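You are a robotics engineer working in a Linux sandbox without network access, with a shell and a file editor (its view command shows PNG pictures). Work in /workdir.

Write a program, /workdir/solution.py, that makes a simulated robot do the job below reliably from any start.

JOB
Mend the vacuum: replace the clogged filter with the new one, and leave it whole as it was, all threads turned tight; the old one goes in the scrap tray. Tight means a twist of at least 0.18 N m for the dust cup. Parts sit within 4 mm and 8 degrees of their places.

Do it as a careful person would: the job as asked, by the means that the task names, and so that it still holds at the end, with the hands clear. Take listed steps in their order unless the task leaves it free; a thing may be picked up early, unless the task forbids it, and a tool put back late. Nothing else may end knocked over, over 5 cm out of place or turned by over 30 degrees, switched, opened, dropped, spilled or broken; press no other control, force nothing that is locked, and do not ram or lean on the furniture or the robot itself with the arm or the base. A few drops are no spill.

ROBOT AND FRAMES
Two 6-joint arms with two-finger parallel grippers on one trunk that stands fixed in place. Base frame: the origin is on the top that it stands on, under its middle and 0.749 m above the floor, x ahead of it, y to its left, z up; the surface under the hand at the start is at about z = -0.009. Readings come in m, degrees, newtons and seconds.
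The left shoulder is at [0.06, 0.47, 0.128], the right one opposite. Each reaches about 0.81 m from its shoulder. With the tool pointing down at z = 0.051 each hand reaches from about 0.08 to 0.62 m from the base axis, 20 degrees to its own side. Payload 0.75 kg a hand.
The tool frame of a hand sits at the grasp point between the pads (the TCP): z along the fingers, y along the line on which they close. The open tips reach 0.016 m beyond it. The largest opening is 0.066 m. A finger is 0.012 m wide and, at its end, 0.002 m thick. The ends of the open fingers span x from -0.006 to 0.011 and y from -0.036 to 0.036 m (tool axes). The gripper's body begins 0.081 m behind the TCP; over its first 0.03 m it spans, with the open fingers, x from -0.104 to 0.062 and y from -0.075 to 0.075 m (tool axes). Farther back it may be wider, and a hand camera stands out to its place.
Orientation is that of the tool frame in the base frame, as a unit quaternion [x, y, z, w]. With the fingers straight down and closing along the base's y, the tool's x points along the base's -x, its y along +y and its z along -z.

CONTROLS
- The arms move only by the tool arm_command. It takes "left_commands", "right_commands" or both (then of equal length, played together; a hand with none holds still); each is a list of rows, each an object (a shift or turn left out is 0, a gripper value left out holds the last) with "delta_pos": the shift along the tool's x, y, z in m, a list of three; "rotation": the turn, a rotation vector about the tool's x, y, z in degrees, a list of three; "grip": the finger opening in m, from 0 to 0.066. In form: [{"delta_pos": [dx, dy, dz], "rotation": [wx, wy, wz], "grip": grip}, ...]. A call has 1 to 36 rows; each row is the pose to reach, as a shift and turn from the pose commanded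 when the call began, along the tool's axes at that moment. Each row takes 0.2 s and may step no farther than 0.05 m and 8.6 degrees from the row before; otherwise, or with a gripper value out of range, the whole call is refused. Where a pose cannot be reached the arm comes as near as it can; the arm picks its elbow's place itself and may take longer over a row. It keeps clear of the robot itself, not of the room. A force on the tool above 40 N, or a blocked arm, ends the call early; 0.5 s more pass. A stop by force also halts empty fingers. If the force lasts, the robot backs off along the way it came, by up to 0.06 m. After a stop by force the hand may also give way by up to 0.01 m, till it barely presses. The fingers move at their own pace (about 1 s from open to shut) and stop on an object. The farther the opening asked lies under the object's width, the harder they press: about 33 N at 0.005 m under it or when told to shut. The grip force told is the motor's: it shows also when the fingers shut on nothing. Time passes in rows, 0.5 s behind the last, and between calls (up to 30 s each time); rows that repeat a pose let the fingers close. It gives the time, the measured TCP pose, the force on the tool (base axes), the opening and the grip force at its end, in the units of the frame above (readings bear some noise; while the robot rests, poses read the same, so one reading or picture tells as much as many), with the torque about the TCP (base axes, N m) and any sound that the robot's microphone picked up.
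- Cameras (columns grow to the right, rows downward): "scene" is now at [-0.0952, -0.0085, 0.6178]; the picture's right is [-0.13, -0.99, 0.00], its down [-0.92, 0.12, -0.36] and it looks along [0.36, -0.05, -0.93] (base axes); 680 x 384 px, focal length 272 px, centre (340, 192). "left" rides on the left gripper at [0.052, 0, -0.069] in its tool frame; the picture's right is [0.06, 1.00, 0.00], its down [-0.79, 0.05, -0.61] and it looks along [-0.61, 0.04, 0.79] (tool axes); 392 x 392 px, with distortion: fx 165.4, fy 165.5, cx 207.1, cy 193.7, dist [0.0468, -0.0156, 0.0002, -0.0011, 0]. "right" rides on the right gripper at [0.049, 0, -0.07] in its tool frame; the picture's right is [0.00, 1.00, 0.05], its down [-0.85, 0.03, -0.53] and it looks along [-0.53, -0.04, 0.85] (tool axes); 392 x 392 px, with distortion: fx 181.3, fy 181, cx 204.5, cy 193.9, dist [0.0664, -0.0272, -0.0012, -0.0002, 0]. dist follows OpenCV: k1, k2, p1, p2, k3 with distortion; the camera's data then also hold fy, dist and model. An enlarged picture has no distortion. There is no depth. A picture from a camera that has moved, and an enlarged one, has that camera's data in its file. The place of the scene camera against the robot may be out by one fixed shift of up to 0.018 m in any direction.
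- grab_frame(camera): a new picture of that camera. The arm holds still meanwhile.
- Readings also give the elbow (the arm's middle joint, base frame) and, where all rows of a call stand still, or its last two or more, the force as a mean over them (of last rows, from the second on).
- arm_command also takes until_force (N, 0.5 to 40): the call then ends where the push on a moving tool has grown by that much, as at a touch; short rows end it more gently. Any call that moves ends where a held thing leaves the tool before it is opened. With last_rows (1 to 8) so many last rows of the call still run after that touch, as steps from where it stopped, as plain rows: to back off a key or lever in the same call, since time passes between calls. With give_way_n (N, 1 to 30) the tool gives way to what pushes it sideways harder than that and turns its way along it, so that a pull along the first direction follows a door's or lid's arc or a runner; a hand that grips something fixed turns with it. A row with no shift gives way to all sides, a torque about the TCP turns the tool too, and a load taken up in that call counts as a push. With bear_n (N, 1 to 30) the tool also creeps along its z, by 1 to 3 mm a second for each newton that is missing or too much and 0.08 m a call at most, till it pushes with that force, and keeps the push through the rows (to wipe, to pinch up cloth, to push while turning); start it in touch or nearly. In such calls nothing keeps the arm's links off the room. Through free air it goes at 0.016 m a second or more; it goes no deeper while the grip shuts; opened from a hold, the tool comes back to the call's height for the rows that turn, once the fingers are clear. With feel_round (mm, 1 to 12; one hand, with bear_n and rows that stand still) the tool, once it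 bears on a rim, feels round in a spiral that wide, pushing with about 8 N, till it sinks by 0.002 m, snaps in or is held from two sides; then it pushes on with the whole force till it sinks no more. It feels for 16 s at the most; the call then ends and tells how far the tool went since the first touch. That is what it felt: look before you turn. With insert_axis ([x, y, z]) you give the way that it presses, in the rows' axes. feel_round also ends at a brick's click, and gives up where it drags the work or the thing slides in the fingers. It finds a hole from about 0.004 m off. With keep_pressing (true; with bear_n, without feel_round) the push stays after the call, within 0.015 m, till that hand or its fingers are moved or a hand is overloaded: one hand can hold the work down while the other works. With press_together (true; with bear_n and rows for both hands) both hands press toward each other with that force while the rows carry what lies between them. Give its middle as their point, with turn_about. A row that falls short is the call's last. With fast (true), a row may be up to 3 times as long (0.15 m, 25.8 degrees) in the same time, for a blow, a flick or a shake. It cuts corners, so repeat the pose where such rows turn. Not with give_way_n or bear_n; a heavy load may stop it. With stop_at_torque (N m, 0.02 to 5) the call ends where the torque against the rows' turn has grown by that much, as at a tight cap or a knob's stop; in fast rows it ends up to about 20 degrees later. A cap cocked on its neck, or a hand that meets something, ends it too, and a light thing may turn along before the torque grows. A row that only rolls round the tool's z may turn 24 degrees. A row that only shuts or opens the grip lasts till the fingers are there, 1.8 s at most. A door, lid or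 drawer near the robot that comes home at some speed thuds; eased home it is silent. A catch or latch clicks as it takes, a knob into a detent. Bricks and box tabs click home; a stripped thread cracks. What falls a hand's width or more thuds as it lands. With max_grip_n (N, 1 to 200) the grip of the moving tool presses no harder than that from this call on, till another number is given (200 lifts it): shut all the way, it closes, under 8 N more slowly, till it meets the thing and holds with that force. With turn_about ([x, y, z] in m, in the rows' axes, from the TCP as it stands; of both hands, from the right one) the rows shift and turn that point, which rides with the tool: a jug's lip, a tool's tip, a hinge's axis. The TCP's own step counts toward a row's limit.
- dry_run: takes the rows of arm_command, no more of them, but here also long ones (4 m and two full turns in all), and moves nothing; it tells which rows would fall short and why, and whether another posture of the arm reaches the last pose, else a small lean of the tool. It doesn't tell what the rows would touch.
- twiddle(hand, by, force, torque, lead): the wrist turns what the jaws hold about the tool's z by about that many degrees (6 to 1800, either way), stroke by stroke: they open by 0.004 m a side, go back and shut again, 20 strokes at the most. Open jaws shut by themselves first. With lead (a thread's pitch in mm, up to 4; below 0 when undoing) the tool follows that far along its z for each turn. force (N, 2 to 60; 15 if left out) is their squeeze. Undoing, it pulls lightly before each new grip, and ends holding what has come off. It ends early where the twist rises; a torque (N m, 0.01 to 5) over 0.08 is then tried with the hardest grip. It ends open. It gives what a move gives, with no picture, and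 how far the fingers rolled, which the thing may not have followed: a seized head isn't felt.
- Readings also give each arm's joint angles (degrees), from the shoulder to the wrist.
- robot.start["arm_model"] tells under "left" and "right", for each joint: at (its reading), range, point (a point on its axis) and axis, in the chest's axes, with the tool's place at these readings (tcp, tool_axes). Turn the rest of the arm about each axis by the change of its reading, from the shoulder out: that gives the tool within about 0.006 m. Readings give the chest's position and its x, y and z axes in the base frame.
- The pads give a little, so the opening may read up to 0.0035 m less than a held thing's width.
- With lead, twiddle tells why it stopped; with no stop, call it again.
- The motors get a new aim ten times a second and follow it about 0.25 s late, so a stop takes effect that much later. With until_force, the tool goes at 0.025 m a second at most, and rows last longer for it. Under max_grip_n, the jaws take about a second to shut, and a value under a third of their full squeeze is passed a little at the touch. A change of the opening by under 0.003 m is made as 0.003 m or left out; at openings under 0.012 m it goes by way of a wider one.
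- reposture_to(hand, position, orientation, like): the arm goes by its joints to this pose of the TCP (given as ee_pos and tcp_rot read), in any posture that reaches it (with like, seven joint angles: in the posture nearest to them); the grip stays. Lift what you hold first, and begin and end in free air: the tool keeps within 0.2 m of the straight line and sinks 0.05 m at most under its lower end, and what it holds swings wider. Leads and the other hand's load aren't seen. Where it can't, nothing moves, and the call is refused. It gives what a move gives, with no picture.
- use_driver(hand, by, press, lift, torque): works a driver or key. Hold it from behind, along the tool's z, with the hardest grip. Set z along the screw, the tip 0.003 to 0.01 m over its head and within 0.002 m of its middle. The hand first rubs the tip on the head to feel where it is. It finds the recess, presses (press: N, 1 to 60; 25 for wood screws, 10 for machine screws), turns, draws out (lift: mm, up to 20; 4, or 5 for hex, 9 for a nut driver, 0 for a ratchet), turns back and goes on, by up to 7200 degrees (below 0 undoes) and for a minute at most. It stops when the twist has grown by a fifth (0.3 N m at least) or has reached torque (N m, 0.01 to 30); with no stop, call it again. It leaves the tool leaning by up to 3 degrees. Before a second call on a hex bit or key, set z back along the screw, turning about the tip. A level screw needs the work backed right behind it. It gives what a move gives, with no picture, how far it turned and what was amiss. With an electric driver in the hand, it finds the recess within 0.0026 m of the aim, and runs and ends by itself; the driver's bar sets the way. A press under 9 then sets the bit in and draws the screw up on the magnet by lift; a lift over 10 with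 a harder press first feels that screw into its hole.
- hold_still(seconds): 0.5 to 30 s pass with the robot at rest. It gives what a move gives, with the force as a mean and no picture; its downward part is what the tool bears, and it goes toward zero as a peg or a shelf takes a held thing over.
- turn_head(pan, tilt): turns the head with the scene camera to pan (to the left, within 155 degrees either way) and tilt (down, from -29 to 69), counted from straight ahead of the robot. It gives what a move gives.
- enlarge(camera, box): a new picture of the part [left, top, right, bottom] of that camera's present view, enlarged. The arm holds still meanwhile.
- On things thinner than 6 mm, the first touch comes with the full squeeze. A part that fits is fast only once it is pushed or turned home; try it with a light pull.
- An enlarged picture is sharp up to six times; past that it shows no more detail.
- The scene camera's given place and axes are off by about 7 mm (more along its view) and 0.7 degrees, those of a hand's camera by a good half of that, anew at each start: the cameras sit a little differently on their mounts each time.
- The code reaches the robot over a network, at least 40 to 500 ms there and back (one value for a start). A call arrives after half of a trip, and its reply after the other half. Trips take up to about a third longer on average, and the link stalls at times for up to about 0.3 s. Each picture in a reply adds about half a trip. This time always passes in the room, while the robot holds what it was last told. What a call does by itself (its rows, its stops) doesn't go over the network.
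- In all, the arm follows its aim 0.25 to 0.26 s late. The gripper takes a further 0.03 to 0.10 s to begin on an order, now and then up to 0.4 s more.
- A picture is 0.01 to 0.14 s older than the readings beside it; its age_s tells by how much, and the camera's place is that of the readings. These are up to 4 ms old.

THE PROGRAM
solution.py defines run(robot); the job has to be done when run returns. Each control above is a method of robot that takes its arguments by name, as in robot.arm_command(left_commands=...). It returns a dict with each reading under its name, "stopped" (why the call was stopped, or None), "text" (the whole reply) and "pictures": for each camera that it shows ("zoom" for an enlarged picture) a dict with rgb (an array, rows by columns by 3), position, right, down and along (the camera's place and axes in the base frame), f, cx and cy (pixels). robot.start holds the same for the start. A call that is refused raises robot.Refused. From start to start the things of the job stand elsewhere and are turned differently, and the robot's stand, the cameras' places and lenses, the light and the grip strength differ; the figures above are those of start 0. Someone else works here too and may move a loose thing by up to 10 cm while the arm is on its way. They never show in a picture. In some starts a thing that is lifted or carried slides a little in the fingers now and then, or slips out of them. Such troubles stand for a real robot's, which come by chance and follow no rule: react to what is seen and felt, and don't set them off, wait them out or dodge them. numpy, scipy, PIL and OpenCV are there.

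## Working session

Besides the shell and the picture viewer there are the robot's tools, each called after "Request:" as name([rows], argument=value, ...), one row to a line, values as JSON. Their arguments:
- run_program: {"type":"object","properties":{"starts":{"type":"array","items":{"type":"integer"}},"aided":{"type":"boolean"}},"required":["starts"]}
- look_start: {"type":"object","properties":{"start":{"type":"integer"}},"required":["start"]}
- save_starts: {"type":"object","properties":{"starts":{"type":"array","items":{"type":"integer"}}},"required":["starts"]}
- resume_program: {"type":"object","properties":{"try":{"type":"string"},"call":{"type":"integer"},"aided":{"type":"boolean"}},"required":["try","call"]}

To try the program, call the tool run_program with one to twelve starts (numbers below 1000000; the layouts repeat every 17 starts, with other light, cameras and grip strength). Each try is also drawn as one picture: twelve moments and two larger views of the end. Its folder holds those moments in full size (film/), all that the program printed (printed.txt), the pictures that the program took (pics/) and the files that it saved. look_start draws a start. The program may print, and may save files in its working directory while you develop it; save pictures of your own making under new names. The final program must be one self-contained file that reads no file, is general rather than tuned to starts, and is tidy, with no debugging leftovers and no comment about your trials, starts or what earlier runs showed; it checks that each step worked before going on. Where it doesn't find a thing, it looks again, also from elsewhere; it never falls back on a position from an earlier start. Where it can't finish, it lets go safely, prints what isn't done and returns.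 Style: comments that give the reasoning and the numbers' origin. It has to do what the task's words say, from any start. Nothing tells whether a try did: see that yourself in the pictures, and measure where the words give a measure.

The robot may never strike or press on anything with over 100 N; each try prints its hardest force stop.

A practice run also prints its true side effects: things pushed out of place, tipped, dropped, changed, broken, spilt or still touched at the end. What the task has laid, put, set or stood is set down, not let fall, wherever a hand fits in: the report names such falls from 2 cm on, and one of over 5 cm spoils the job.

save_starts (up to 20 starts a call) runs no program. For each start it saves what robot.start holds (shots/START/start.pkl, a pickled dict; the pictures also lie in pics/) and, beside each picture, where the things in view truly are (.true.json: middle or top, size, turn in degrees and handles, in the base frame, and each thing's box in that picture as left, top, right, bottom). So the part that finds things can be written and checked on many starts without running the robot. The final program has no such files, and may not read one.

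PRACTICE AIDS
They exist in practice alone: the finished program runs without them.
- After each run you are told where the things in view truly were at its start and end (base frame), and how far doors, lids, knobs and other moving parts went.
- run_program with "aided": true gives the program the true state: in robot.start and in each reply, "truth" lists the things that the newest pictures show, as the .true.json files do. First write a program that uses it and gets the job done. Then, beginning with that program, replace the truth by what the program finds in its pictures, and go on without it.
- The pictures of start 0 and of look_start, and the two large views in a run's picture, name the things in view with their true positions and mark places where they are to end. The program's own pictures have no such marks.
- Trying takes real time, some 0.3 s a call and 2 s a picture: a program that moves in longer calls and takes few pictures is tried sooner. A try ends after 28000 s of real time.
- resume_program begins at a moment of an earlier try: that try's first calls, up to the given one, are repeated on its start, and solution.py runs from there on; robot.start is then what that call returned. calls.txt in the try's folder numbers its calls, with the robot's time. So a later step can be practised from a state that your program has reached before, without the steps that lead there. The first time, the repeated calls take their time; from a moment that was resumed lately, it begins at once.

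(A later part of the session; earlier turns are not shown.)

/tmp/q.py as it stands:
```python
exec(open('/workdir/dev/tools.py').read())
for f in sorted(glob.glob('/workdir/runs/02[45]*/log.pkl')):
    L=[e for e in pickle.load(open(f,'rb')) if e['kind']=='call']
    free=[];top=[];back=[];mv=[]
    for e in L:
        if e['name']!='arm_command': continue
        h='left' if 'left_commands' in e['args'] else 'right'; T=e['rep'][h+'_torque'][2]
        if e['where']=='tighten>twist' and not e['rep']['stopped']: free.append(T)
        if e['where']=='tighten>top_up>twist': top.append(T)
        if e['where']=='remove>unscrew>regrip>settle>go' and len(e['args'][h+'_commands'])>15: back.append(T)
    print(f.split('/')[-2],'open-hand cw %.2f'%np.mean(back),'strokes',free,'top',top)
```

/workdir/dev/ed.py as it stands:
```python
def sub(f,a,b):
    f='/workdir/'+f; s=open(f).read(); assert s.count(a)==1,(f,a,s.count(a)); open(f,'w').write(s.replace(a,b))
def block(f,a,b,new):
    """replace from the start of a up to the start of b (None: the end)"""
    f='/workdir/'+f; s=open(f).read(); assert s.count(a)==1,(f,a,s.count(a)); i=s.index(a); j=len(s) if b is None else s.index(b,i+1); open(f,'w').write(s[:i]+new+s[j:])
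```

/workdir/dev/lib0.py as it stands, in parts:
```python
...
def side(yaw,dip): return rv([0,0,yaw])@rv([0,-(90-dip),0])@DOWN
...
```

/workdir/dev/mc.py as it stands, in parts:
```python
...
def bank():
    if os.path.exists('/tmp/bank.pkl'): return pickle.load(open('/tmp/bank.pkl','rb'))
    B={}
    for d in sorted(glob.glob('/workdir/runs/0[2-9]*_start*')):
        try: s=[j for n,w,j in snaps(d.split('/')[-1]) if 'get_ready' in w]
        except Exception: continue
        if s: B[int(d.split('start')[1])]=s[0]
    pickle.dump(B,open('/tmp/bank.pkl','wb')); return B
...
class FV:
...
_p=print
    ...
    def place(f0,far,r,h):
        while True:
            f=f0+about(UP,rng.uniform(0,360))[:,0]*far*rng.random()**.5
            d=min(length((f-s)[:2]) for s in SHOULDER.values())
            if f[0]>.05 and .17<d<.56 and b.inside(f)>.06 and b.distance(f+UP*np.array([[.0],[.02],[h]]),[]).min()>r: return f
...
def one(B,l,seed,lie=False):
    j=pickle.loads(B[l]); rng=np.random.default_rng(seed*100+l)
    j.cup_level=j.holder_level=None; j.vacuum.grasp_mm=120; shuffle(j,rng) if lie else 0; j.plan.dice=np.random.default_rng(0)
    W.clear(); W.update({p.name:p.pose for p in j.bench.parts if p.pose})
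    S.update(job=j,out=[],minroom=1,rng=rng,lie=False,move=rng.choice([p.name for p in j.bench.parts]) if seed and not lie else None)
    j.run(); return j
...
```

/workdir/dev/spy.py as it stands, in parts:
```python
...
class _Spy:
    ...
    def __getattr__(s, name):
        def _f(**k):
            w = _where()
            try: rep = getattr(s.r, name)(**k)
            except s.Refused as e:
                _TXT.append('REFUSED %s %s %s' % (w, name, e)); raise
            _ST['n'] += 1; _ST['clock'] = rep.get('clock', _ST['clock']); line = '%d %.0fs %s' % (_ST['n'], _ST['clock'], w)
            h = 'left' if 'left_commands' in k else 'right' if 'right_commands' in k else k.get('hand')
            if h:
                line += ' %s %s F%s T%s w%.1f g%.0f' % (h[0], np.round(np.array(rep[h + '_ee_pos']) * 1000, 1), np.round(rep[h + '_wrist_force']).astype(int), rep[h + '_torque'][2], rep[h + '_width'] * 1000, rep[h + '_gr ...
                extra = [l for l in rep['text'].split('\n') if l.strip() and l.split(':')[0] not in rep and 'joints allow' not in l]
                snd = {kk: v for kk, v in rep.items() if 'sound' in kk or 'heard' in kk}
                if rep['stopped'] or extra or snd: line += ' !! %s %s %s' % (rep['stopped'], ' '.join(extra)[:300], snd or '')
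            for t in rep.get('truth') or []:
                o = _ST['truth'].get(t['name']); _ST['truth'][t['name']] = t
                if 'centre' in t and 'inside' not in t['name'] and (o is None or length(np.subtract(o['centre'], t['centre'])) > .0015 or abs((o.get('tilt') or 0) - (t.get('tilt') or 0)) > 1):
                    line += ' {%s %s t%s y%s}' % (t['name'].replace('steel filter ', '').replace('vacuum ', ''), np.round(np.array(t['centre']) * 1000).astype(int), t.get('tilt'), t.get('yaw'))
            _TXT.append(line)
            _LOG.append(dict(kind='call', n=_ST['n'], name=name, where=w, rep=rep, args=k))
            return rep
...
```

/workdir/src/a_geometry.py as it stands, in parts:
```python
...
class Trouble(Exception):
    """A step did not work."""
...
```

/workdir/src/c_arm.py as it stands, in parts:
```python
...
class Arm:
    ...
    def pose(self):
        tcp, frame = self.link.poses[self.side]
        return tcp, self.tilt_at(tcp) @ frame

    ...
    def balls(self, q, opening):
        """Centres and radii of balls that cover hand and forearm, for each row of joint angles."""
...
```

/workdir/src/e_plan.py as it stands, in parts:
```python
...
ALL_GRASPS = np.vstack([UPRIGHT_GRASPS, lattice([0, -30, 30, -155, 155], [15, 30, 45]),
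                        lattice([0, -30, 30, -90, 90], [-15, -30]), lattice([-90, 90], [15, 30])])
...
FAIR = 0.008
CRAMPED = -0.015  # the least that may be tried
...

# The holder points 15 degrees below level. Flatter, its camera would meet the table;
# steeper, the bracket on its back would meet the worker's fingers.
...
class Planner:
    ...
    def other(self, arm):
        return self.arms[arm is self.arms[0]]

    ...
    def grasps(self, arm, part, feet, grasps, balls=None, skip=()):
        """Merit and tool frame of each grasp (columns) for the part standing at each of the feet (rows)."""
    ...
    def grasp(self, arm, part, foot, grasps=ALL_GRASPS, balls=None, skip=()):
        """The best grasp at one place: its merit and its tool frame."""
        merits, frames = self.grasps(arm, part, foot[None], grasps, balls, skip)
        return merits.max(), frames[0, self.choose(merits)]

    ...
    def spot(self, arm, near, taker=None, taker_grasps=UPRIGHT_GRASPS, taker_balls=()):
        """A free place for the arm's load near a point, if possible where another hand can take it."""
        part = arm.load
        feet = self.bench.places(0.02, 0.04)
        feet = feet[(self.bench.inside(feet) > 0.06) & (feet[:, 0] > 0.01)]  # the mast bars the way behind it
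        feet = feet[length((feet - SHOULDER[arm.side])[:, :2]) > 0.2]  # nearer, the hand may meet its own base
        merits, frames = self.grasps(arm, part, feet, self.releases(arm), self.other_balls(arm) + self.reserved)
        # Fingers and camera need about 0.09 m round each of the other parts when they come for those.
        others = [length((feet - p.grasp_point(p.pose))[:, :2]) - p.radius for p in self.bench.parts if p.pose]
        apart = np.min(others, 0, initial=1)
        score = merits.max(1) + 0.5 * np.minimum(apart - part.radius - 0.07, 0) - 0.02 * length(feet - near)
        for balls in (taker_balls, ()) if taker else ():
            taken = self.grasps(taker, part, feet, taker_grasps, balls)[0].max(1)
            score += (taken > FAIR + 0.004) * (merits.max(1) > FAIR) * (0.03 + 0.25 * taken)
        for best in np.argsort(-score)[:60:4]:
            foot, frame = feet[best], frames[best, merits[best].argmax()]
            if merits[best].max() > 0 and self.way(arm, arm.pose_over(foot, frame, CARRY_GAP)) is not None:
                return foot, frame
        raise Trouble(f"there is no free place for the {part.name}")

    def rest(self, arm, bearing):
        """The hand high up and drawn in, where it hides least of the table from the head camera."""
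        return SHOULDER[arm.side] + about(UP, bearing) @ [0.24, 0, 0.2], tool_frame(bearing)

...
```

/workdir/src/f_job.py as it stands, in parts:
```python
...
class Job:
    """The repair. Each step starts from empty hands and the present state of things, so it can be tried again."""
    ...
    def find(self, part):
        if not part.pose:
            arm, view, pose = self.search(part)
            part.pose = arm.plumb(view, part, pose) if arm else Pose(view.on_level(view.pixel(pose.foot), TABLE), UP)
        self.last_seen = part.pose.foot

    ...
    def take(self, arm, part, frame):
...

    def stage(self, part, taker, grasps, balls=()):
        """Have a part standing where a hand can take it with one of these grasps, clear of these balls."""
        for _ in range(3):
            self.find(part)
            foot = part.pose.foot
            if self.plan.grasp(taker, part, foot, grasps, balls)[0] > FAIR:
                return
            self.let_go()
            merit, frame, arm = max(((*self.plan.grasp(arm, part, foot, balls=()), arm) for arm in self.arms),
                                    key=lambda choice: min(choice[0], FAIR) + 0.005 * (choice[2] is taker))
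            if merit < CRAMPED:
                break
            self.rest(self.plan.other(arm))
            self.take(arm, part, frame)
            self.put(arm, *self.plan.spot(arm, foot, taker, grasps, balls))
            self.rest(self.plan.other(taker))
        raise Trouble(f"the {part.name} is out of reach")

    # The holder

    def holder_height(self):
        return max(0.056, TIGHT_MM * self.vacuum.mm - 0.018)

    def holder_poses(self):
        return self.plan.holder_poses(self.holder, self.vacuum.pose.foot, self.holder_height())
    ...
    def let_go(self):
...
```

```bash
cd /workdir && export OMP_NUM_THREADS=1; (python3 /tmp/q.py 43 3 lie | uniq -c | cut -c1-150 | head -9) & (python3 /tmp/q.py 33 2 lie | uniq -c | cut -c1-150 | head -8 > /tmp/o1; python3 /tmp/q.py 42 7 lie | uniq -c | cut -c1-150 | head -8 >> /tmp/o1); wait; cat /tmp/o1
```

```text
      1 024_start39 open-hand cw 0.02 strokes [0.09, 0.06, 0.09, 0.07, 0.08, 0.11] top [0.36, 0.4]
      1 024_start40 open-hand cw 0.05 strokes [0.07, 0.11, 0.04, 0.14, 0.06, 0.25] top [0.29, 0.3, 0.37, 0.33]
      1 024_start41 open-hand cw 0.04 strokes [0.06, 0.07, 0.04, 0.04, 0.06, 0.03, 0.04] top [0.31, 0.37, 0.36]
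      1 024_start42 open-hand cw 0.02 strokes [0.09, 0.08, 0.06, 0.08, 0.06, 0.05, 0.07, 0.02] top [0.23, 0.26, 0.31, 0.35, 0.4]
      1 024_start43 open-hand cw 0.02 strokes [0.04, 0.03, 0.1, 0.07, 0.1, 0.05, 0.05] top [0.27, 0.31, 0.39, 0.33]
      1 024_start44 open-hand cw 0.02 strokes [0.08, 0.11, 0.05, 0.04, 0.05, 0.09] top [0.33, 0.36]
      1 024_start46 open-hand cw 0.03 strokes [0.08, 0.07, 0.0, 0.12, 0.05, 0.1, 0.02, 0.22] top [0.3, 0.36, 0.43]
      1 024_start47 open-hand cw 0.03 strokes [0.1, 0.13, 0.13, 0.14, 0.03, 0.08] top [0.31, 0.36, 0.35]
      1 024_start48 open-hand cw 0.04 strokes [0.09, 0.05, 0.04, 0.05, 0.04, 0.01, 0.03] top [0.3, 0.43, 0.39]
      1 024_start39 open-hand cw 0.02 strokes [0.09, 0.06, 0.09, 0.07, 0.08, 0.11] top [0.36, 0.4]
      1 024_start40 open-hand cw 0.05 strokes [0.07, 0.11, 0.04, 0.14, 0.06, 0.25] top [0.29, 0.3, 0.37, 0.33]
      1 024_start41 open-hand cw 0.04 strokes [0.06, 0.07, 0.04, 0.04, 0.06, 0.03, 0.04] top [0.31, 0.37, 0.36]
      1 024_start42 open-hand cw 0.02 strokes [0.09, 0.08, 0.06, 0.08, 0.06, 0.05, 0.07, 0.02] top [0.23, 0.26, 0.31, 0.35, 0.4]
      1 024_start43 open-hand cw 0.02 strokes [0.04, 0.03, 0.1, 0.07, 0.1, 0.05, 0.05] top [0.27, 0.31, 0.39, 0.33]
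      1 024_start44 open-hand cw 0.02 strokes [0.08, 0.11, 0.05, 0.04, 0.05, 0.09] top [0.33, 0.36]
      1 024_start46 open-hand cw 0.03 strokes [0.08, 0.07, 0.0, 0.12, 0.05, 0.1, 0.02, 0.22] top [0.3, 0.36, 0.43]
      1 024_start47 open-hand cw 0.03 strokes [0.1, 0.13, 0.13, 0.14, 0.03, 0.08] top [0.31, 0.36, 0.35]
      1 024_start39 open-hand cw 0.02 strokes [0.09, 0.06, 0.09, 0.07, 0.08, 0.11] top [0.36, 0.4]
      1 024_start40 open-hand cw 0.05 strokes [0.07, 0.11, 0.04, 0.14, 0.06, 0.25] top [0.29, 0.3, 0.37, 0.33]
      1 024_start41 open-hand cw 0.04 strokes [0.06, 0.07, 0.04, 0.04, 0.06, 0.03, 0.04] top [0.31, 0.37, 0.36]
      1 024_start42 open-hand cw 0.02 strokes [0.09, 0.08, 0.06, 0.08, 0.06, 0.05, 0.07, 0.02] top [0.23, 0.26, 0.31, 0.35, 0.4]
      1 024_start43 open-hand cw 0.02 strokes [0.04, 0.03, 0.1, 0.07, 0.1, 0.05, 0.05] top [0.27, 0.31, 0.39, 0.33]
      1 024_start44 open-hand cw 0.02 strokes [0.08, 0.11, 0.05, 0.04, 0.05, 0.09] top [0.33, 0.36]
      1 024_start46 open-hand cw 0.03 strokes [0.08, 0.07, 0.0, 0.12, 0.05, 0.1, 0.02, 0.22] top [0.3, 0.36, 0.43]
      1 024_start47 open-hand cw 0.03 strokes [0.1, 0.13, 0.13, 0.14, 0.03, 0.08] top [0.31, 0.36, 0.35]
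```

```bash
cd /workdir && cat > dev/mc1.py <<'E'
import sys; A=sys.argv[1:]; __name__='m'
exec(open('/workdir/dev/mc.py').read())
_put=Job.put; P=[]
def put(self,arm,place,frame):
    P.append('%s %s %s'%(arm.side[0],arm.load.name[:4],place[:2].round(2))); _put(self,arm,place,frame)
Job.put=put
j=one(bank(),int(A[0]),int(A[1]),'lie' in A); _p('worker',j.worker.side,'; '.join(P[:8]))
E
export OMP_NUM_THREADS=1; (python3 dev/mc1.py 43 3 lie;python3 dev/mc1.py 43 2 lie) > /tmp/o0 & (python3 dev/mc1.py 33 2 lie; python3 dev/mc1.py 42 7 lie) > /tmp/o1; wait; cat /tmp/o0 /tmp/o1
```

```text
worker left l vacu [0.24 0.14]; r new  [ 0.28 -0.4 ]; r new  [ 0.28 -0.4 ]; r new  [ 0.28 -0.4 ]; r new  [ 0.28 -0.4 ]; r new  [ 0.28 -0.4 ]; r new  [ 0.28 -0.4 ]; r new  [ 0.28 -0.4 ]
worker left r new  [ 0.38 -0.58]; r new  [ 0.38 -0.58]; r new  [ 0.38 -0.58]; r new  [ 0.38 -0.58]; r new  [ 0.38 -0.58]; r new  [ 0.38 -0.58]; r new  [ 0.38 -0.58]; r new  [ 0.38 -0.58]
worker left l vacu [0.18 0.1 ]; r new  [ 0.42 -0.36]; r new  [ 0.42 -0.36]; r new  [ 0.42 -0.36]; r new  [ 0.42 -0.36]; r new  [ 0.42 -0.36]; r new  [ 0.42 -0.36]; r new  [ 0.42 -0.36]
worker right r vacu [ 0.17 -0.1 ]; l new  [0.42 0.36]; l new  [0.42 0.36]; l new  [0.42 0.36]; l new  [0.42 0.36]; l new  [0.42 0.36]; l new  [0.42 0.36]; l new  [0.32 0.02]
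```

```bash
cd /workdir && cat > /tmp/e.py <<'E'
exec(open('/workdir/dev/ed.py').read())
block('src/f_job.py','    def stage(','    # The holder','''    def stage(self, part, taker, grasps, balls=()):
        """Have a part standing where a hand can take it with one of these grasps, clear of these balls.

        That hand moves it if it can. Else the other one hands it over, leaning out farther with each try.
        """
        giver = self.plan.other(taker)
        for least_lean in (-30, 30, 45, 30):
            self.find(part)
            foot = part.pose.foot
            if self.plan.grasp(taker, part, foot, grasps, balls)[0] > FAIR:
                return
            self.let_go()
            choices = [(*self.plan.grasp(arm, part, foot, ALL_GRASPS[ALL_GRASPS[:, 1] >= lean], ()), arm)
                       for arm, lean in ((taker, -30), (giver, least_lean))]
            merit, frame, arm = max(choices, key=lambda choice: min(choice[0], FAIR) + 0.005 * (choice[2] is taker))
            if merit < CRAMPED:
                break
            self.rest(self.plan.other(arm))
            self.take(arm, part, frame)
            self.put(arm, *self.plan.spot(arm, foot, taker, grasps, balls))
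            self.rest(giver)
        raise Trouble(f"the {part.name} is out of reach")

''')
sub('src/e_plan.py','''        for balls in (taker_balls, ()) if taker else ():
            taken = self.grasps(taker, part, feet, taker_grasps, balls)[0].max(1)
            score += (taken > FAIR + 0.004) * (merits.max(1) > FAIR) * (0.03 + 0.25 * taken)
''','''        for grasps, balls in ((taker_grasps, taker_balls), (ALL_GRASPS, ())) if taker else ():
            taken = self.grasps(taker, part, feet, grasps, balls)[0].max(1)
            score += (taken > FAIR + 0.004) * (merits.max(1) > FAIR) * (0.04 + 0.25 * taken)
''')
E
python3 /tmp/e.py; export OMP_NUM_THREADS=1; (python3 dev/mc1.py 43 3 lie;python3 dev/mc1.py 43 2 lie) > /tmp/o0 & (python3 dev/mc1.py 33 2 lie; python3 dev/mc1.py 42 7 lie) > /tmp/o1; wait; cat /tmp/o0 /tmp/o1;  (nohup python3 dev/mc.py 8 10 lie > /tmp/m0.txt 2>&1 &) ; (nohup python3 dev/mc.py 18 10 lie > /tmp/m1.txt 2>&1 &); ./build.sh dev
```

```text
worker left l vacu [0.24 0.14]; r new  [ 0.38 -0.08]; l new  [0.52 0.32]; l dust [0.24 0.26]; l cage [0.12 0.22]; l clog [0.04 0.14]; l vacu [0.33 0.02]
worker left r new  [ 0.38 -0.58]; r new  [0.36 0.02]; l dust [0.24 0.18]; l cage [0.1  0.14]; l clog [0.14 0.24]
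worker left l vacu [0.18 0.1 ]; r new  [ 0.36 -0.08]; l new  [0.36 0.08]; l dust [0.08 0.18]; l cage [0.32 0.18]; l clog [0.34 0.3 ]; l vacu [0.25 0.02]
worker right r vacu [ 0.17 -0.1 ]; l new  [0.42 0.36]; l new  [0.28 0.02]; r new  [ 0.28 -0.2 ]; r dust [ 0.08 -0.2 ]; r cage [ 0.18 -0.28]; r clog [ 0.32 -0.02]; r vacu [ 0.06 -0.2 ]
1903 solution.py
```

```bash
cd /workdir; cat /tmp/m0.txt; echo ------; cat /tmp/m1.txt; ps aux | grep mc.py | head; wc -l src/*.py solution.py; cat build.sh
```

```text
------
agent     7590  0.0  0.0   4320  2664 ?        S    18:06   0:00 grep mc.py
   109 src/a_geometry.py
   365 src/b_vision.py
   351 src/c_arm.py
   194 src/d_bench.py
   244 src/e_plan.py
   554 src/f_job.py
  1903 solution.py
  3720 total
#!/bin/bash
# ./build.sh [dev [extra.py]]
cd /workdir
cat src/*.py > solution.py
if [ "$1" = dev ]; then cat $2 dev/spy.py >> solution.py; fi
python3 -c "import ast;ast.parse(open('solution.py').read())" && wc -l solution.py
```

```bash
cd /workdir; cat src/a_geometry.py src/b_vision.py
```

```text
"""Replace the clogged filter of a hand vacuum with a two-armed robot.

One hand (the holder) grips the vacuum's body from the side. The other (the
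worker) comes from above: it unscrews the dust cup, lifts out the cage and the
clogged filter, fits the new filter, the cage and the cup, and screws the cup
tight. The old filter is then stood in the scrap tray.

All parts are solids of revolution, so they are located by fitting their
outlines to the edges in a picture. The arms are soft and their readings are
some millimetres and degrees off, so every grasp and every insertion is aimed
with that hand's own camera from close by.

Units are metres and degrees, in the base frame, unless a comment says otherwise.
"""
from collections import namedtuple
from functools import cached_property

import cv2
import numpy as np
from scipy.spatial.transform import Rotation


class Trouble(Exception):
    """A step did not work."""


# ---------------------------------------------------------------- geometry

AHEAD, LEFT, UP = np.eye(3)
FINGERS_DOWN = np.diag([-1.0, 1.0, -1.0])

# The arm's dimensions, taken from the joint axes in robot.start["arm_model"].
SHOULDER = {"left": np.array([0.06, 0.47, 0.128]), "right": np.array([0.06, -0.47, 0.128])}
UPPER_ARM, FOREARM, HAND = 0.30585, 0.3, 0.19975
ELBOW_CRANK = 11.228
JOINT_SIGNS = {"left": np.array([-1, 1, 1, -1, 1, -1]), "right": np.ones(6)}

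# Where a part is: the middle of its lower end, and the direction to its top.
Pose = namedtuple("Pose", "foot axis")


def length(v):
    return np.linalg.norm(v, axis=-1)


def unit(v):
    return v / np.maximum(length(v), 1e-12)[..., None]


def angle_between(a, b):
    return np.degrees(np.arctan2(length(np.cross(a, b)), a @ b))


def about(axis, degrees):
    """Rotation matrix (or an array of them) about a unit axis."""
    angle = np.radians(np.asarray(degrees, float))[..., None, None]
    skew = np.cross(np.eye(3), axis)
    return np.eye(3) + np.sin(angle) * skew + (1 - np.cos(angle)) * (skew @ skew)


def rotation_vector(frame):
    return np.degrees(Rotation.from_matrix(frame).as_rotvec())


def swing(a, b):
    """The smallest rotation that takes direction a to direction b."""
    return about(unit(np.cross(a, b)), angle_between(a, b))


def heading(v):
    return np.degrees(np.arctan2(v[..., 1], v[..., 0]))


def tool_frame(yaw, lean=0.0):
    """Fingers down and closing across the heading yaw, then leant to point along it."""
    return about(UP, yaw) @ about(LEFT, -np.asarray(lean)) @ FINGERS_DOWN


def linkage(side, q):
    """TCP, tool frame, wrist and elbow for joint angles q (or an array of them)."""
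    q = np.moveaxis(q, -1, 0)
    waist = about(UP, q[0])
    elbow = SHOULDER[side] + UPPER_ARM * (waist @ about(LEFT, q[1] + ELBOW_CRANK))[..., 2]
    forearm = waist @ about(LEFT, q[1] + q[2])
    wrist = elbow + FOREARM * forearm[..., 2]
    frame = forearm @ about(UP, q[3]) @ about(LEFT, q[4]) @ about(UP, q[5])
    return wrist + HAND * frame[..., 2], frame, wrist, elbow


def joint_angles(side, tcp, frame):
    """The inverse of linkage, with the elbow up and the forearm rolled by under 90 degrees."""
    wrist = tcp - HAND * frame[..., 2] - SHOULDER[side]
    span = np.clip(length(wrist), 0.02, UPPER_ARM + FOREARM - 1e-4)
    waist = heading(wrist)
    slope = np.degrees(np.arctan2(length(wrist[..., :2]), wrist[..., 2]))

    def corner(near, far):
        return np.degrees(np.arccos((near ** 2 + span ** 2 - far ** 2) / (2 * near * span)))

    shoulder = slope - corner(UPPER_ARM, FOREARM) - ELBOW_CRANK
    forearm = slope + corner(FOREARM, UPPER_ARM)
    rest = about(LEFT, -forearm) @ about(UP, -waist) @ frame
    roll = heading(rest[..., 2] * np.where(rest[..., :1, 2] < 0, -1, 1))
    rest = about(UP, -roll) @ rest
    pitch = np.degrees(np.arctan2(rest[..., 0, 2], rest[..., 2, 2]))
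    twist = np.degrees(np.arctan2(rest[..., 1, 0], rest[..., 1, 1]))
    return np.stack([waist, shoulder, forearm - shoulder, roll, pitch, twist], -1)


# ---------------------------------------------------------------- the parts

class Shape:
    """A solid of revolution, in millimetres at its nominal size, z up from its foot.

    profile: (radius, z) along its outside.  rings: (radius, z) of circles that
    show as edges.  walls: (radius, from z, to z) of cylinders whose silhouette
    shows.  paint: (colour, radius, z) of circles on its surface.  contrast: how
    well its edges show, compared with those of a matt thing.
    """

    def __init__(self, profile, rings, walls, paint, contrast=1.0):
        self.profile, self.rings, self.walls, self.paint, self.contrast = profile, rings, walls, paint, contrast
        self.radius, self.height = np.max(profile, axis=0)

    def radius_at(self, z):
        radii, heights = np.transpose(self.profile)
        return np.interp(z, heights, radii, -np.inf, -np.inf)

    def under(self, top, z, loose=False):
        """This shape with another one seated at height z. A loose one may sit off centre, so it only hides."""
        heights = np.arange(0, z + top.height + 0.1, 0.5)
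        profile = np.c_[np.maximum(self.radius_at(heights), top.radius_at(heights - z)), heights]
        if loose:
            return Shape(profile, self.rings, self.walls, self.paint)
        return Shape(profile, self.rings + [(r, h + z) for r, h in top.rings],
                     self.walls + [(r, a + z, b + z) for r, a, b in top.walls],
                     self.paint + [(colour, r, h + z) for colour, r, h in top.paint])


# Fitted to hand camera pictures from many sides. One scale factor for all of them is found at run time.
BODY = Shape(profile=[(25, 0), (25.8, 1), (25.8, 79), (25, 80), (21.8, 80.1), (21.8, 92)],
             rings=[(25.7, 0.7), (25.5, 80), (21.8, 80.1), (21.8, 91.9), (16.2, 91.9)],
             walls=[(25.8, 4, 77)],
             paint=[("teal", 25.8, 50), ("teal", 25.8, 65)])
CUP = Shape(profile=[(25.3, 0), (25.3, 60), (25.8, 60.3), (25.8, 64), (7.4, 78), (7.4, 91), (9, 92), (9, 102)],
            rings=[(25.55, 0), (25.2, 14.7), (25.8, 60.3), (25.7, 64.1), (7.8, 77.9), (9.3, 101.3)],
            walls=[(25.7, 1, 14), (25.5, 16, 60), (7.5, 80, 88)],
            paint=[("grey", 17, 70.8), ("yellow", 3, 99)])
CAGE = Shape(profile=[(19.1, 0), (19.1, 40), (15, 42), (5, 43)],
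             rings=[(18.95, 0), (19.1, 18.7), (19.1, 21.7), (19.1, 39.3)],
             walls=[(19, 2, 38)],
             paint=[("grey", 8, 42)],
             contrast=0.85)
FILTER = Shape(profile=[(16, 0), (16, 8), (15.4, 8.5), (15.4, 43.4), (13.9, 45)],
               rings=[(16, 0), (15.5, 41), (15.5, 43.4), (13.9, 45)],
               walls=[(16, 1, 8), (15.4, 12, 40)],
               paint=[("orange", 16, 4), ("grey", 6, 42)])
VACUUM = BODY.under(CUP, 80)


# ---------------------------------------------------------------- seeing

# A fitted pose, and the share of the outline that lies on edges of the picture.
Fit = namedtuple("Fit", "pose support")


class View:
    """A picture without distortion, and the camera that took it."""

    def __init__(self, picture, eye, axes):
        self.rgb = np.asarray(picture["rgb"], np.float32)
        self.eye, self.axes = eye, axes
        self.focal = picture["f"]
        self.centre = np.array([picture["cx"], picture["cy"]]) - 0.5
        self.size = np.array(self.rgb.shape[1::-1])
        # The square root evens out the grain and brings out edges between dark things.
        self.tones = cv2.GaussianBlur(16 * np.sqrt(self.rgb + 8), (0, 0), 1.0)

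    def pixel(self, points):
        local = (points - self.eye) @ self.axes.T
        return self.centre + self.focal * local[..., :2] / np.maximum(local[..., 2:], 1e-3)

    def on_level(self, pixels, z):
        """Where the rays through these pixels meet the level z."""
        rays = (pixels - self.centre) / self.focal @ self.axes[:2] + self.axes[2]
        return self.eye + rays * (z - self.eye[2]) / np.minimum(rays[..., 2:], -1e-3)

    def shows(self, pixels):
        return ((pixels > 3) & (pixels < self.size - 4)).all(-1)

    def pick(self, layer, points):
        """A layer's values where these points show, and 0 outside the picture."""
        pixels = self.pixel(points)
        column, row = np.moveaxis(np.clip(np.rint(pixels), 0, self.size - 1).astype(int), -1, 0)
        return layer[row, column] * self.shows(pixels)

    def box(self, points, radius):
        """The square of the picture that holds balls round these points, for enlarging."""
        pixels = self.pixel(points)
        margins = self.focal * radius / np.maximum((points - self.eye) @ self.axes[2], 0.03)[:, None]
        low, high = (pixels - margins).min(0), (pixels + margins).max(0)
        half = min((high - low).max() / 2, self.size.min() / 2 - 1)
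        middle = np.clip((low + high) / 2, half, self.size - 1 - half)
        return [int(edge) + int(2 * half) * far for far in (0, 1) for edge in middle - half]

    @cached_property
    def colours(self):
        """A mask for each colour; the limits are wide because light and colour cast vary."""
        hsv = cv2.cvtColor(cv2.GaussianBlur(self.rgb / 255, (0, 0), 0.8), cv2.COLOR_RGB2HSV)
        hue, saturation, value = np.moveaxis(hsv, 2, 0)
        masks = {name: (abs((hue - middle + 180) % 360 - 180) < width) & (saturation > least) & (value > 0.07)
                 for name, middle, width, least in (("teal", 183, 27, 0.4), ("yellow", 45, 27, 0.2),
                                                    ("orange", 20, 28, 0.3), ("red", 0, 32, 0.33))}
        return masks | {"grey": saturation < 0.35}

    @cached_property
    def oddness(self):
        """How much each pixel differs from its wider surroundings (0..1)."""
        surroundings = cv2.medianBlur(np.minimum(self.tones, 255).astype(np.uint8), 61)
        power = length(self.tones - surroundings) ** 2
        return power / (power + 20 ** 2)

    @cached_property
    def grain(self):
        """Edge directions as complex numbers: twice the angle, and a size that levels off at 1."""
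        dx, dy = (cv2.Sobel(self.tones, -1, *order) / 8 for order in ((1, 0), (0, 1)))
        power = (dx * dx + dy * dy).sum(2) + 6
        parts = np.dstack([(dx * dx - dy * dy).sum(2) / power, 2 * (dx * dy).sum(2) / power])
        return cv2.GaussianBlur(parts, (0, 0), 2) @ np.array([1, 1j], np.complex64)

    def trace(self, points, tangents):
        """Pixels of points on a curve, and the curve's normals in the picture."""
        pixels = self.pixel(points)
        along = unit(self.pixel(points + 1e-4 * tangents) - pixels)
        return pixels, along[..., ::-1] * [-1, 1]

    def nearest_edges(self, pixels, normals, reach):
        """For each pixel, how far along its normal the likeliest edge lies, and a weight 0..1."""
        steps = np.arange(-reach - 2, reach + 3)
        lines = pixels[:, None] + normals[:, None] * steps[:, None]
        sideways = (normals[:, ::-1] * [1, -1])[:, None]
        tones = np.mean([sample(self.tones, lines + shift * sideways) for shift in (-3, -1.5, 0, 1.5, 3)], 0)
        slope = length(tones[:, 2:] - tones[:, :-2]) / 2
        before, here, after, steps = slope[:, :-2], slope[:, 1:-1], slope[:, 2:], steps[2:-2]
        peak = (here >= before) & (here >= after)
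        merit = peak * here / (here + 4) * np.exp(-(steps / reach) ** 2)
        best = np.arange(len(pixels)), merit.argmax(1)
        before, here, after = before[best], here[best], after[best]
        fraction = np.clip(0.5 * (before - after) / np.minimum(before - 2 * here + after, -1e-6), -0.5, 0.5)
        return steps[best[1]] + fraction, peak[best] * here ** 2 / (here ** 2 + 4) * self.shows(pixels)


def camera_of(picture):
    """The given place of a picture's camera, and its axes (as rows) made square."""
    u, _, vt = np.linalg.svd(np.array([picture["right"], picture["down"], picture["along"]], float))
    return np.array(picture["position"], float), u @ vt


def sample(image, pixels):
    """The image's values at a 2-D array of pixels."""
    return cv2.remap(image, pixels.astype(np.float32), None, cv2.INTER_LINEAR, borderMode=cv2.BORDER_REPLICATE)


def blobs(mask, least):
    """The pixels of each patch in a mask, the largest patch first."""
    _, labels, stats, _ = cv2.connectedComponentsWithStats(mask.astype(np.uint8))
    order = 1 + np.argsort(-stats[1:, cv2.CC_STAT_AREA])
    return [np.argwhere(labels == i)[:, ::-1].astype(float) for i in order if stats[i, cv2.CC_STAT_AREA] >= least]


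def lattice(*ticks):
    return np.stack(np.meshgrid(*ticks, indexing="ij"), -1).reshape(-1, len(ticks))


def spread(reach, step):
    """Even steps to both sides of 0."""
    count = int(np.ceil(reach / step))
    return np.arange(-count, count + 1) * step


def edge_match(view, points, tangents, shifts):
    """For each shift of a curve, how well it runs along the picture's edges (-1..1)."""
    normals = view.trace(points, tangents)[1] @ [1, -1j]
    return (view.pick(view.grain, points + shifts[:, None]) * normals ** 2).real.mean(1)


def robust_step(slopes, gaps, weights, reach, stiffness, rest):
    """Least squares for slopes @ step = gaps that ignores outliers and is drawn toward rest.

    Neighbouring samples of an edge share their errors, so ten count as one.
    """
    step = np.zeros(len(rest))
    noise = max(0.5, reach / 4)
    for slack in (2, 2, 1, 1, 1, 1):
        trust = weights / (1 + ((gaps - slopes @ step) / (slack * noise)) ** 2) ** 2 / (10 * noise ** 2)
        step = np.linalg.solve(slopes.T @ (slopes * trust[:, None]) + np.diag(stiffness),
                               slopes.T @ (trust * gaps) + stiffness * rest)
    return step, np.mean(weights * (abs(gaps - slopes @ step) < 1.2))


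def straight_edges(segments, spacing):
    """Points and tangents along straight segments, short of their corners."""
    points, tangents = [], []
    for a, b in np.asarray(segments, float):
        count = int(length(b - a) / spacing)
        points += list(np.linspace(a, b, count + 2)[1:-1])
        tangents += [unit(b - a)] * count
    return np.array(points), np.array(tangents)


def true_camera(sights, reach, skew):
    """Correct a camera's given place and axes by known edges of the robot itself.

    sights: (view, points, tangents) for each picture, all from the same place.
    The camera may be off by reach and by skew degrees. Gives eye, axes and support.
    """
    view, points, _ = sights[0]
    eye, axes = view.eye, view.axes

    def seen_as(points, error):
        return eye + Rotation.from_rotvec(error[3:]).apply(points - eye - error[:3])

    step = 3 * np.median((points - eye) @ axes[2]) / view.focal
    shifts = lattice(spread(reach, step), spread(reach, step), spread(reach * 0.6, 2 * step)) @ axes
    match = sum(edge_match(v, p, t, -shifts) for v, p, t in sights)
    error = np.r_[shifts[match.argmax()], 0, 0, 0]
    stiffness = np.repeat([reach, np.radians(skew)], 3) ** -2
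    for window in (10, 7, 5, 4, 3, 3):
        slopes, edges = [], []
        for view, points, tangents in sights:
            pixels, normals = view.trace(seen_as(points, error), tangents)
            edges.append(view.nearest_edges(pixels, normals, window))
            nudged = [view.pixel(seen_as(points, error + 1e-5 * e)) for e in np.eye(6)]
            slopes.append(((nudged - pixels) * normals).sum(-1) / 1e-5)
        change, support = robust_step(np.hstack(slopes).T, *np.hstack(edges), window, stiffness, -error)
        error = error + change
    return eye + error[:3], axes @ Rotation.from_rotvec(error[3:]).as_matrix(), support


class Part:
    """A shape at its true size, with the means to find it in a picture."""

    def __init__(self, name, shape, grasp_mm, seat_mm=0):
        self.name, self.shape, self.grasp_mm, self.seat_mm = name, shape, grasp_mm, seat_mm
        self.scale = 1.0
        self.pose = None  # on the table; None while it is held, built in or lost

    @property
    def mm(self):
        return self.scale * 1e-3

    @property
    def radius(self):
        return self.shape.radius * self.mm

    @property
    def height(self):
        return self.shape.height * self.mm

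    def ends(self, pose):
        return np.array([pose.foot, pose.foot + pose.axis * self.height])

    def bottom(self, pose):
        return pose.foot[2] - self.radius * length(pose.axis[:2])

    def top(self, pose):
        return pose.foot[2] + self.height

    def grasp_point(self, pose):
        return pose.foot + pose.axis * self.grasp_mm * self.mm

    def hides(self, pose, eye, points, swell=-0.3):
        """Which points lie behind this part, swollen by so many millimetres."""
        steps = np.geomspace(1.5, 250, 70)[:, None]
        rays = ((points - pose.foot) / self.mm)[:, None] + unit(eye - points)[:, None] * steps
        z = rays @ pose.axis
        return (length(rays - z[..., None] * pose.axis) < self.shape.radius_at(z) + swell).any(1)

    def curve(self, pose, eye, marks):
        """Points and tangents of marks: rows of radius, z, angle from the eye's side, silhouette side."""
        radius, z, angle, edge = marks.T[..., None]
        toward = np.cross(np.cross(pose.axis, eye - pose.foot), pose.axis)
        grazing = np.arccos(np.minimum(radius * self.mm / (length(toward)[..., None] + 1e-9), 1))
        angle = angle + edge * grazing
        near, across = unit(toward), np.cross(pose.axis, unit(toward))
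        points = pose.foot + self.mm * (z * pose.axis + radius * (np.cos(angle) * near + np.sin(angle) * across))
        return points, np.where(edge != 0, edge * pose.axis, np.cos(angle) * across - np.sin(angle) * near)

    def outline(self, view, pose, screens=(), count=300):
        """Marks, evenly spaced in the picture, on the edges that neither the part nor the screens hide.

        A screen is a thing that can tell what it hides, with its pose.
        """
        marks = [(r, z, angle, 0) for r, z in self.shape.rings
                 for angle in np.linspace(-np.pi, np.pi, int(2 * np.pi * r), endpoint=False)]
        marks += [(r, z, 0, edge) for r, low, high in self.shape.walls for edge in (-1, 1) for z in range(low, high)]
        marks = np.array(marks)
        points, tangents = self.curve(pose, view.eye, marks)
        spans = length(view.pixel(points + 1e-4 * tangents) - view.pixel(points)) * view.shows(view.pixel(points))
        picked = np.diff(np.floor(1.5 * count * np.cumsum(spans) / (spans.sum() + 1e-9)), prepend=0) > 0
        marks, points = marks[picked], points[picked]
        seen = ~self.hides(pose, view.eye, points)
        for screen, screen_pose in screens:
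            seen &= ~screen.hides(screen_pose, view.eye, points, swell=0.7)
        return marks[seen]

    def search(self, view, pose, reach, depth, screens=()):
        """The shift of a pose that matches best: by reach across the line of sight, by depth along it."""
        marks = self.outline(view, pose, screens, count=120)
        if len(marks) < 10:
            return Fit(pose, -1.0)
        points, tangents = self.curve(pose, view.eye, marks)
        sight = points.mean(0) - view.eye
        step = max(2.5 * (sight @ view.axes[2]) / view.focal, reach / 25)
        across = unit(np.cross(sight, view.axes[1]))
        shifts = lattice(spread(reach, step), spread(reach, step), spread(depth, 0.03 * length(sight)))
        shifts = shifts @ [across, np.cross(unit(sight), across), unit(sight)]
        if reach > 0.015:
            colour = self.colour_match(view, pose.foot + shifts, pose.axis)
            shifts = shifts[colour >= colour.max() - 0.5]
        match = edge_match(view, points, tangents, shifts)
        return Fit(Pose(pose.foot + shifts[match.argmax()], pose.axis), match.max())

    def refine(self, view, pose, tilt, slack, screens=(), windows=(10, 7, 5, 4, 3, 3, 2)):
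        """Pull the outline onto the edges; tilt and slack say how far off the pose may be."""
        across = unit(np.cross(pose.axis, view.eye - pose.foot))
        sideways = np.array([across, np.cross(pose.axis, across)])

        def moved(change):
            axis = unit(pose.axis + change[3:] @ sideways)
            return Pose(pose.foot + change[:3] + (pose.axis - axis) * self.height / 2, axis)

        change = np.zeros(5)
        stiffness = np.array([slack] * 3 + [np.radians(tilt)] * 2) ** -2
        for window in windows:
            marks = self.outline(view, moved(change), screens)
            if len(marks) < 20:
                return Fit(pose, 0.0)
            pixels, normals = view.trace(*self.curve(moved(change), view.eye, marks))
            nudged = [view.pixel(self.curve(moved(change + 1e-5 * e), view.eye, marks)[0]) for e in np.eye(5)]
            slopes = ((nudged - pixels) * normals).sum(-1).T / 1e-5
            step, support = robust_step(slopes, *view.nearest_edges(pixels, normals, window), window,
                                        stiffness, -change)
            change = change + step
        return Fit(moved(change), support / self.shape.contrast)

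    def best_fit(self, view, seeds, reach, tilt, depth, screens):
        """The best fit near any of the seed poses, or None if the part is not there."""
        guesses = sorted((self.search(view, seed, reach, depth, screens) for seed in seeds),
                         key=lambda guess: -guess.support)
        fit = max((self.refine(view, guess.pose, tilt, max(reach, depth), screens) for guess in guesses[:4]),
                  key=lambda fit: fit.support)
        return fit if fit.support > 0.45 else None

    def locate(self, view, pose, reach, tilt, depth=None, screens=()):
        """The part's fit near a pose that may be off by reach, tilt and depth, or None if it is not there."""
        across = unit(np.cross(pose.axis, view.eye - pose.foot))
        step = 0.007 / self.height  # radians; what is left between such steps, refine takes up
        leans = lattice(*[spread(max(np.radians(tilt) - step / 2, 0), step)] * 2)
        seeds = [Pose(self.grasp_point(pose) - axis * self.grasp_mm * self.mm, axis)
                 for axis in unit(pose.axis + leans @ [across, np.cross(pose.axis, across)])]
        return self.best_fit(view, seeds, reach, tilt, reach if depth is None else depth, screens)

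    def colour_match(self, view, feet, axis):
        """For each of these places, the share of right colour, of the colour that does worst."""
        shares = [np.ones(len(feet))]
        for colour in {entry[0] for entry in self.shape.paint}:
            marks = np.array([(r, z, angle, 0) for name, r, z in self.shape.paint if name == colour
                              for angle in np.linspace(-0.9, 0.9, 5)])
            points, _ = self.curve(Pose(feet[:, None], axis), view.eye, marks)
            shares.append(view.pick(view.colours[colour], points).mean(1))
        return np.min(shares, 0)
```

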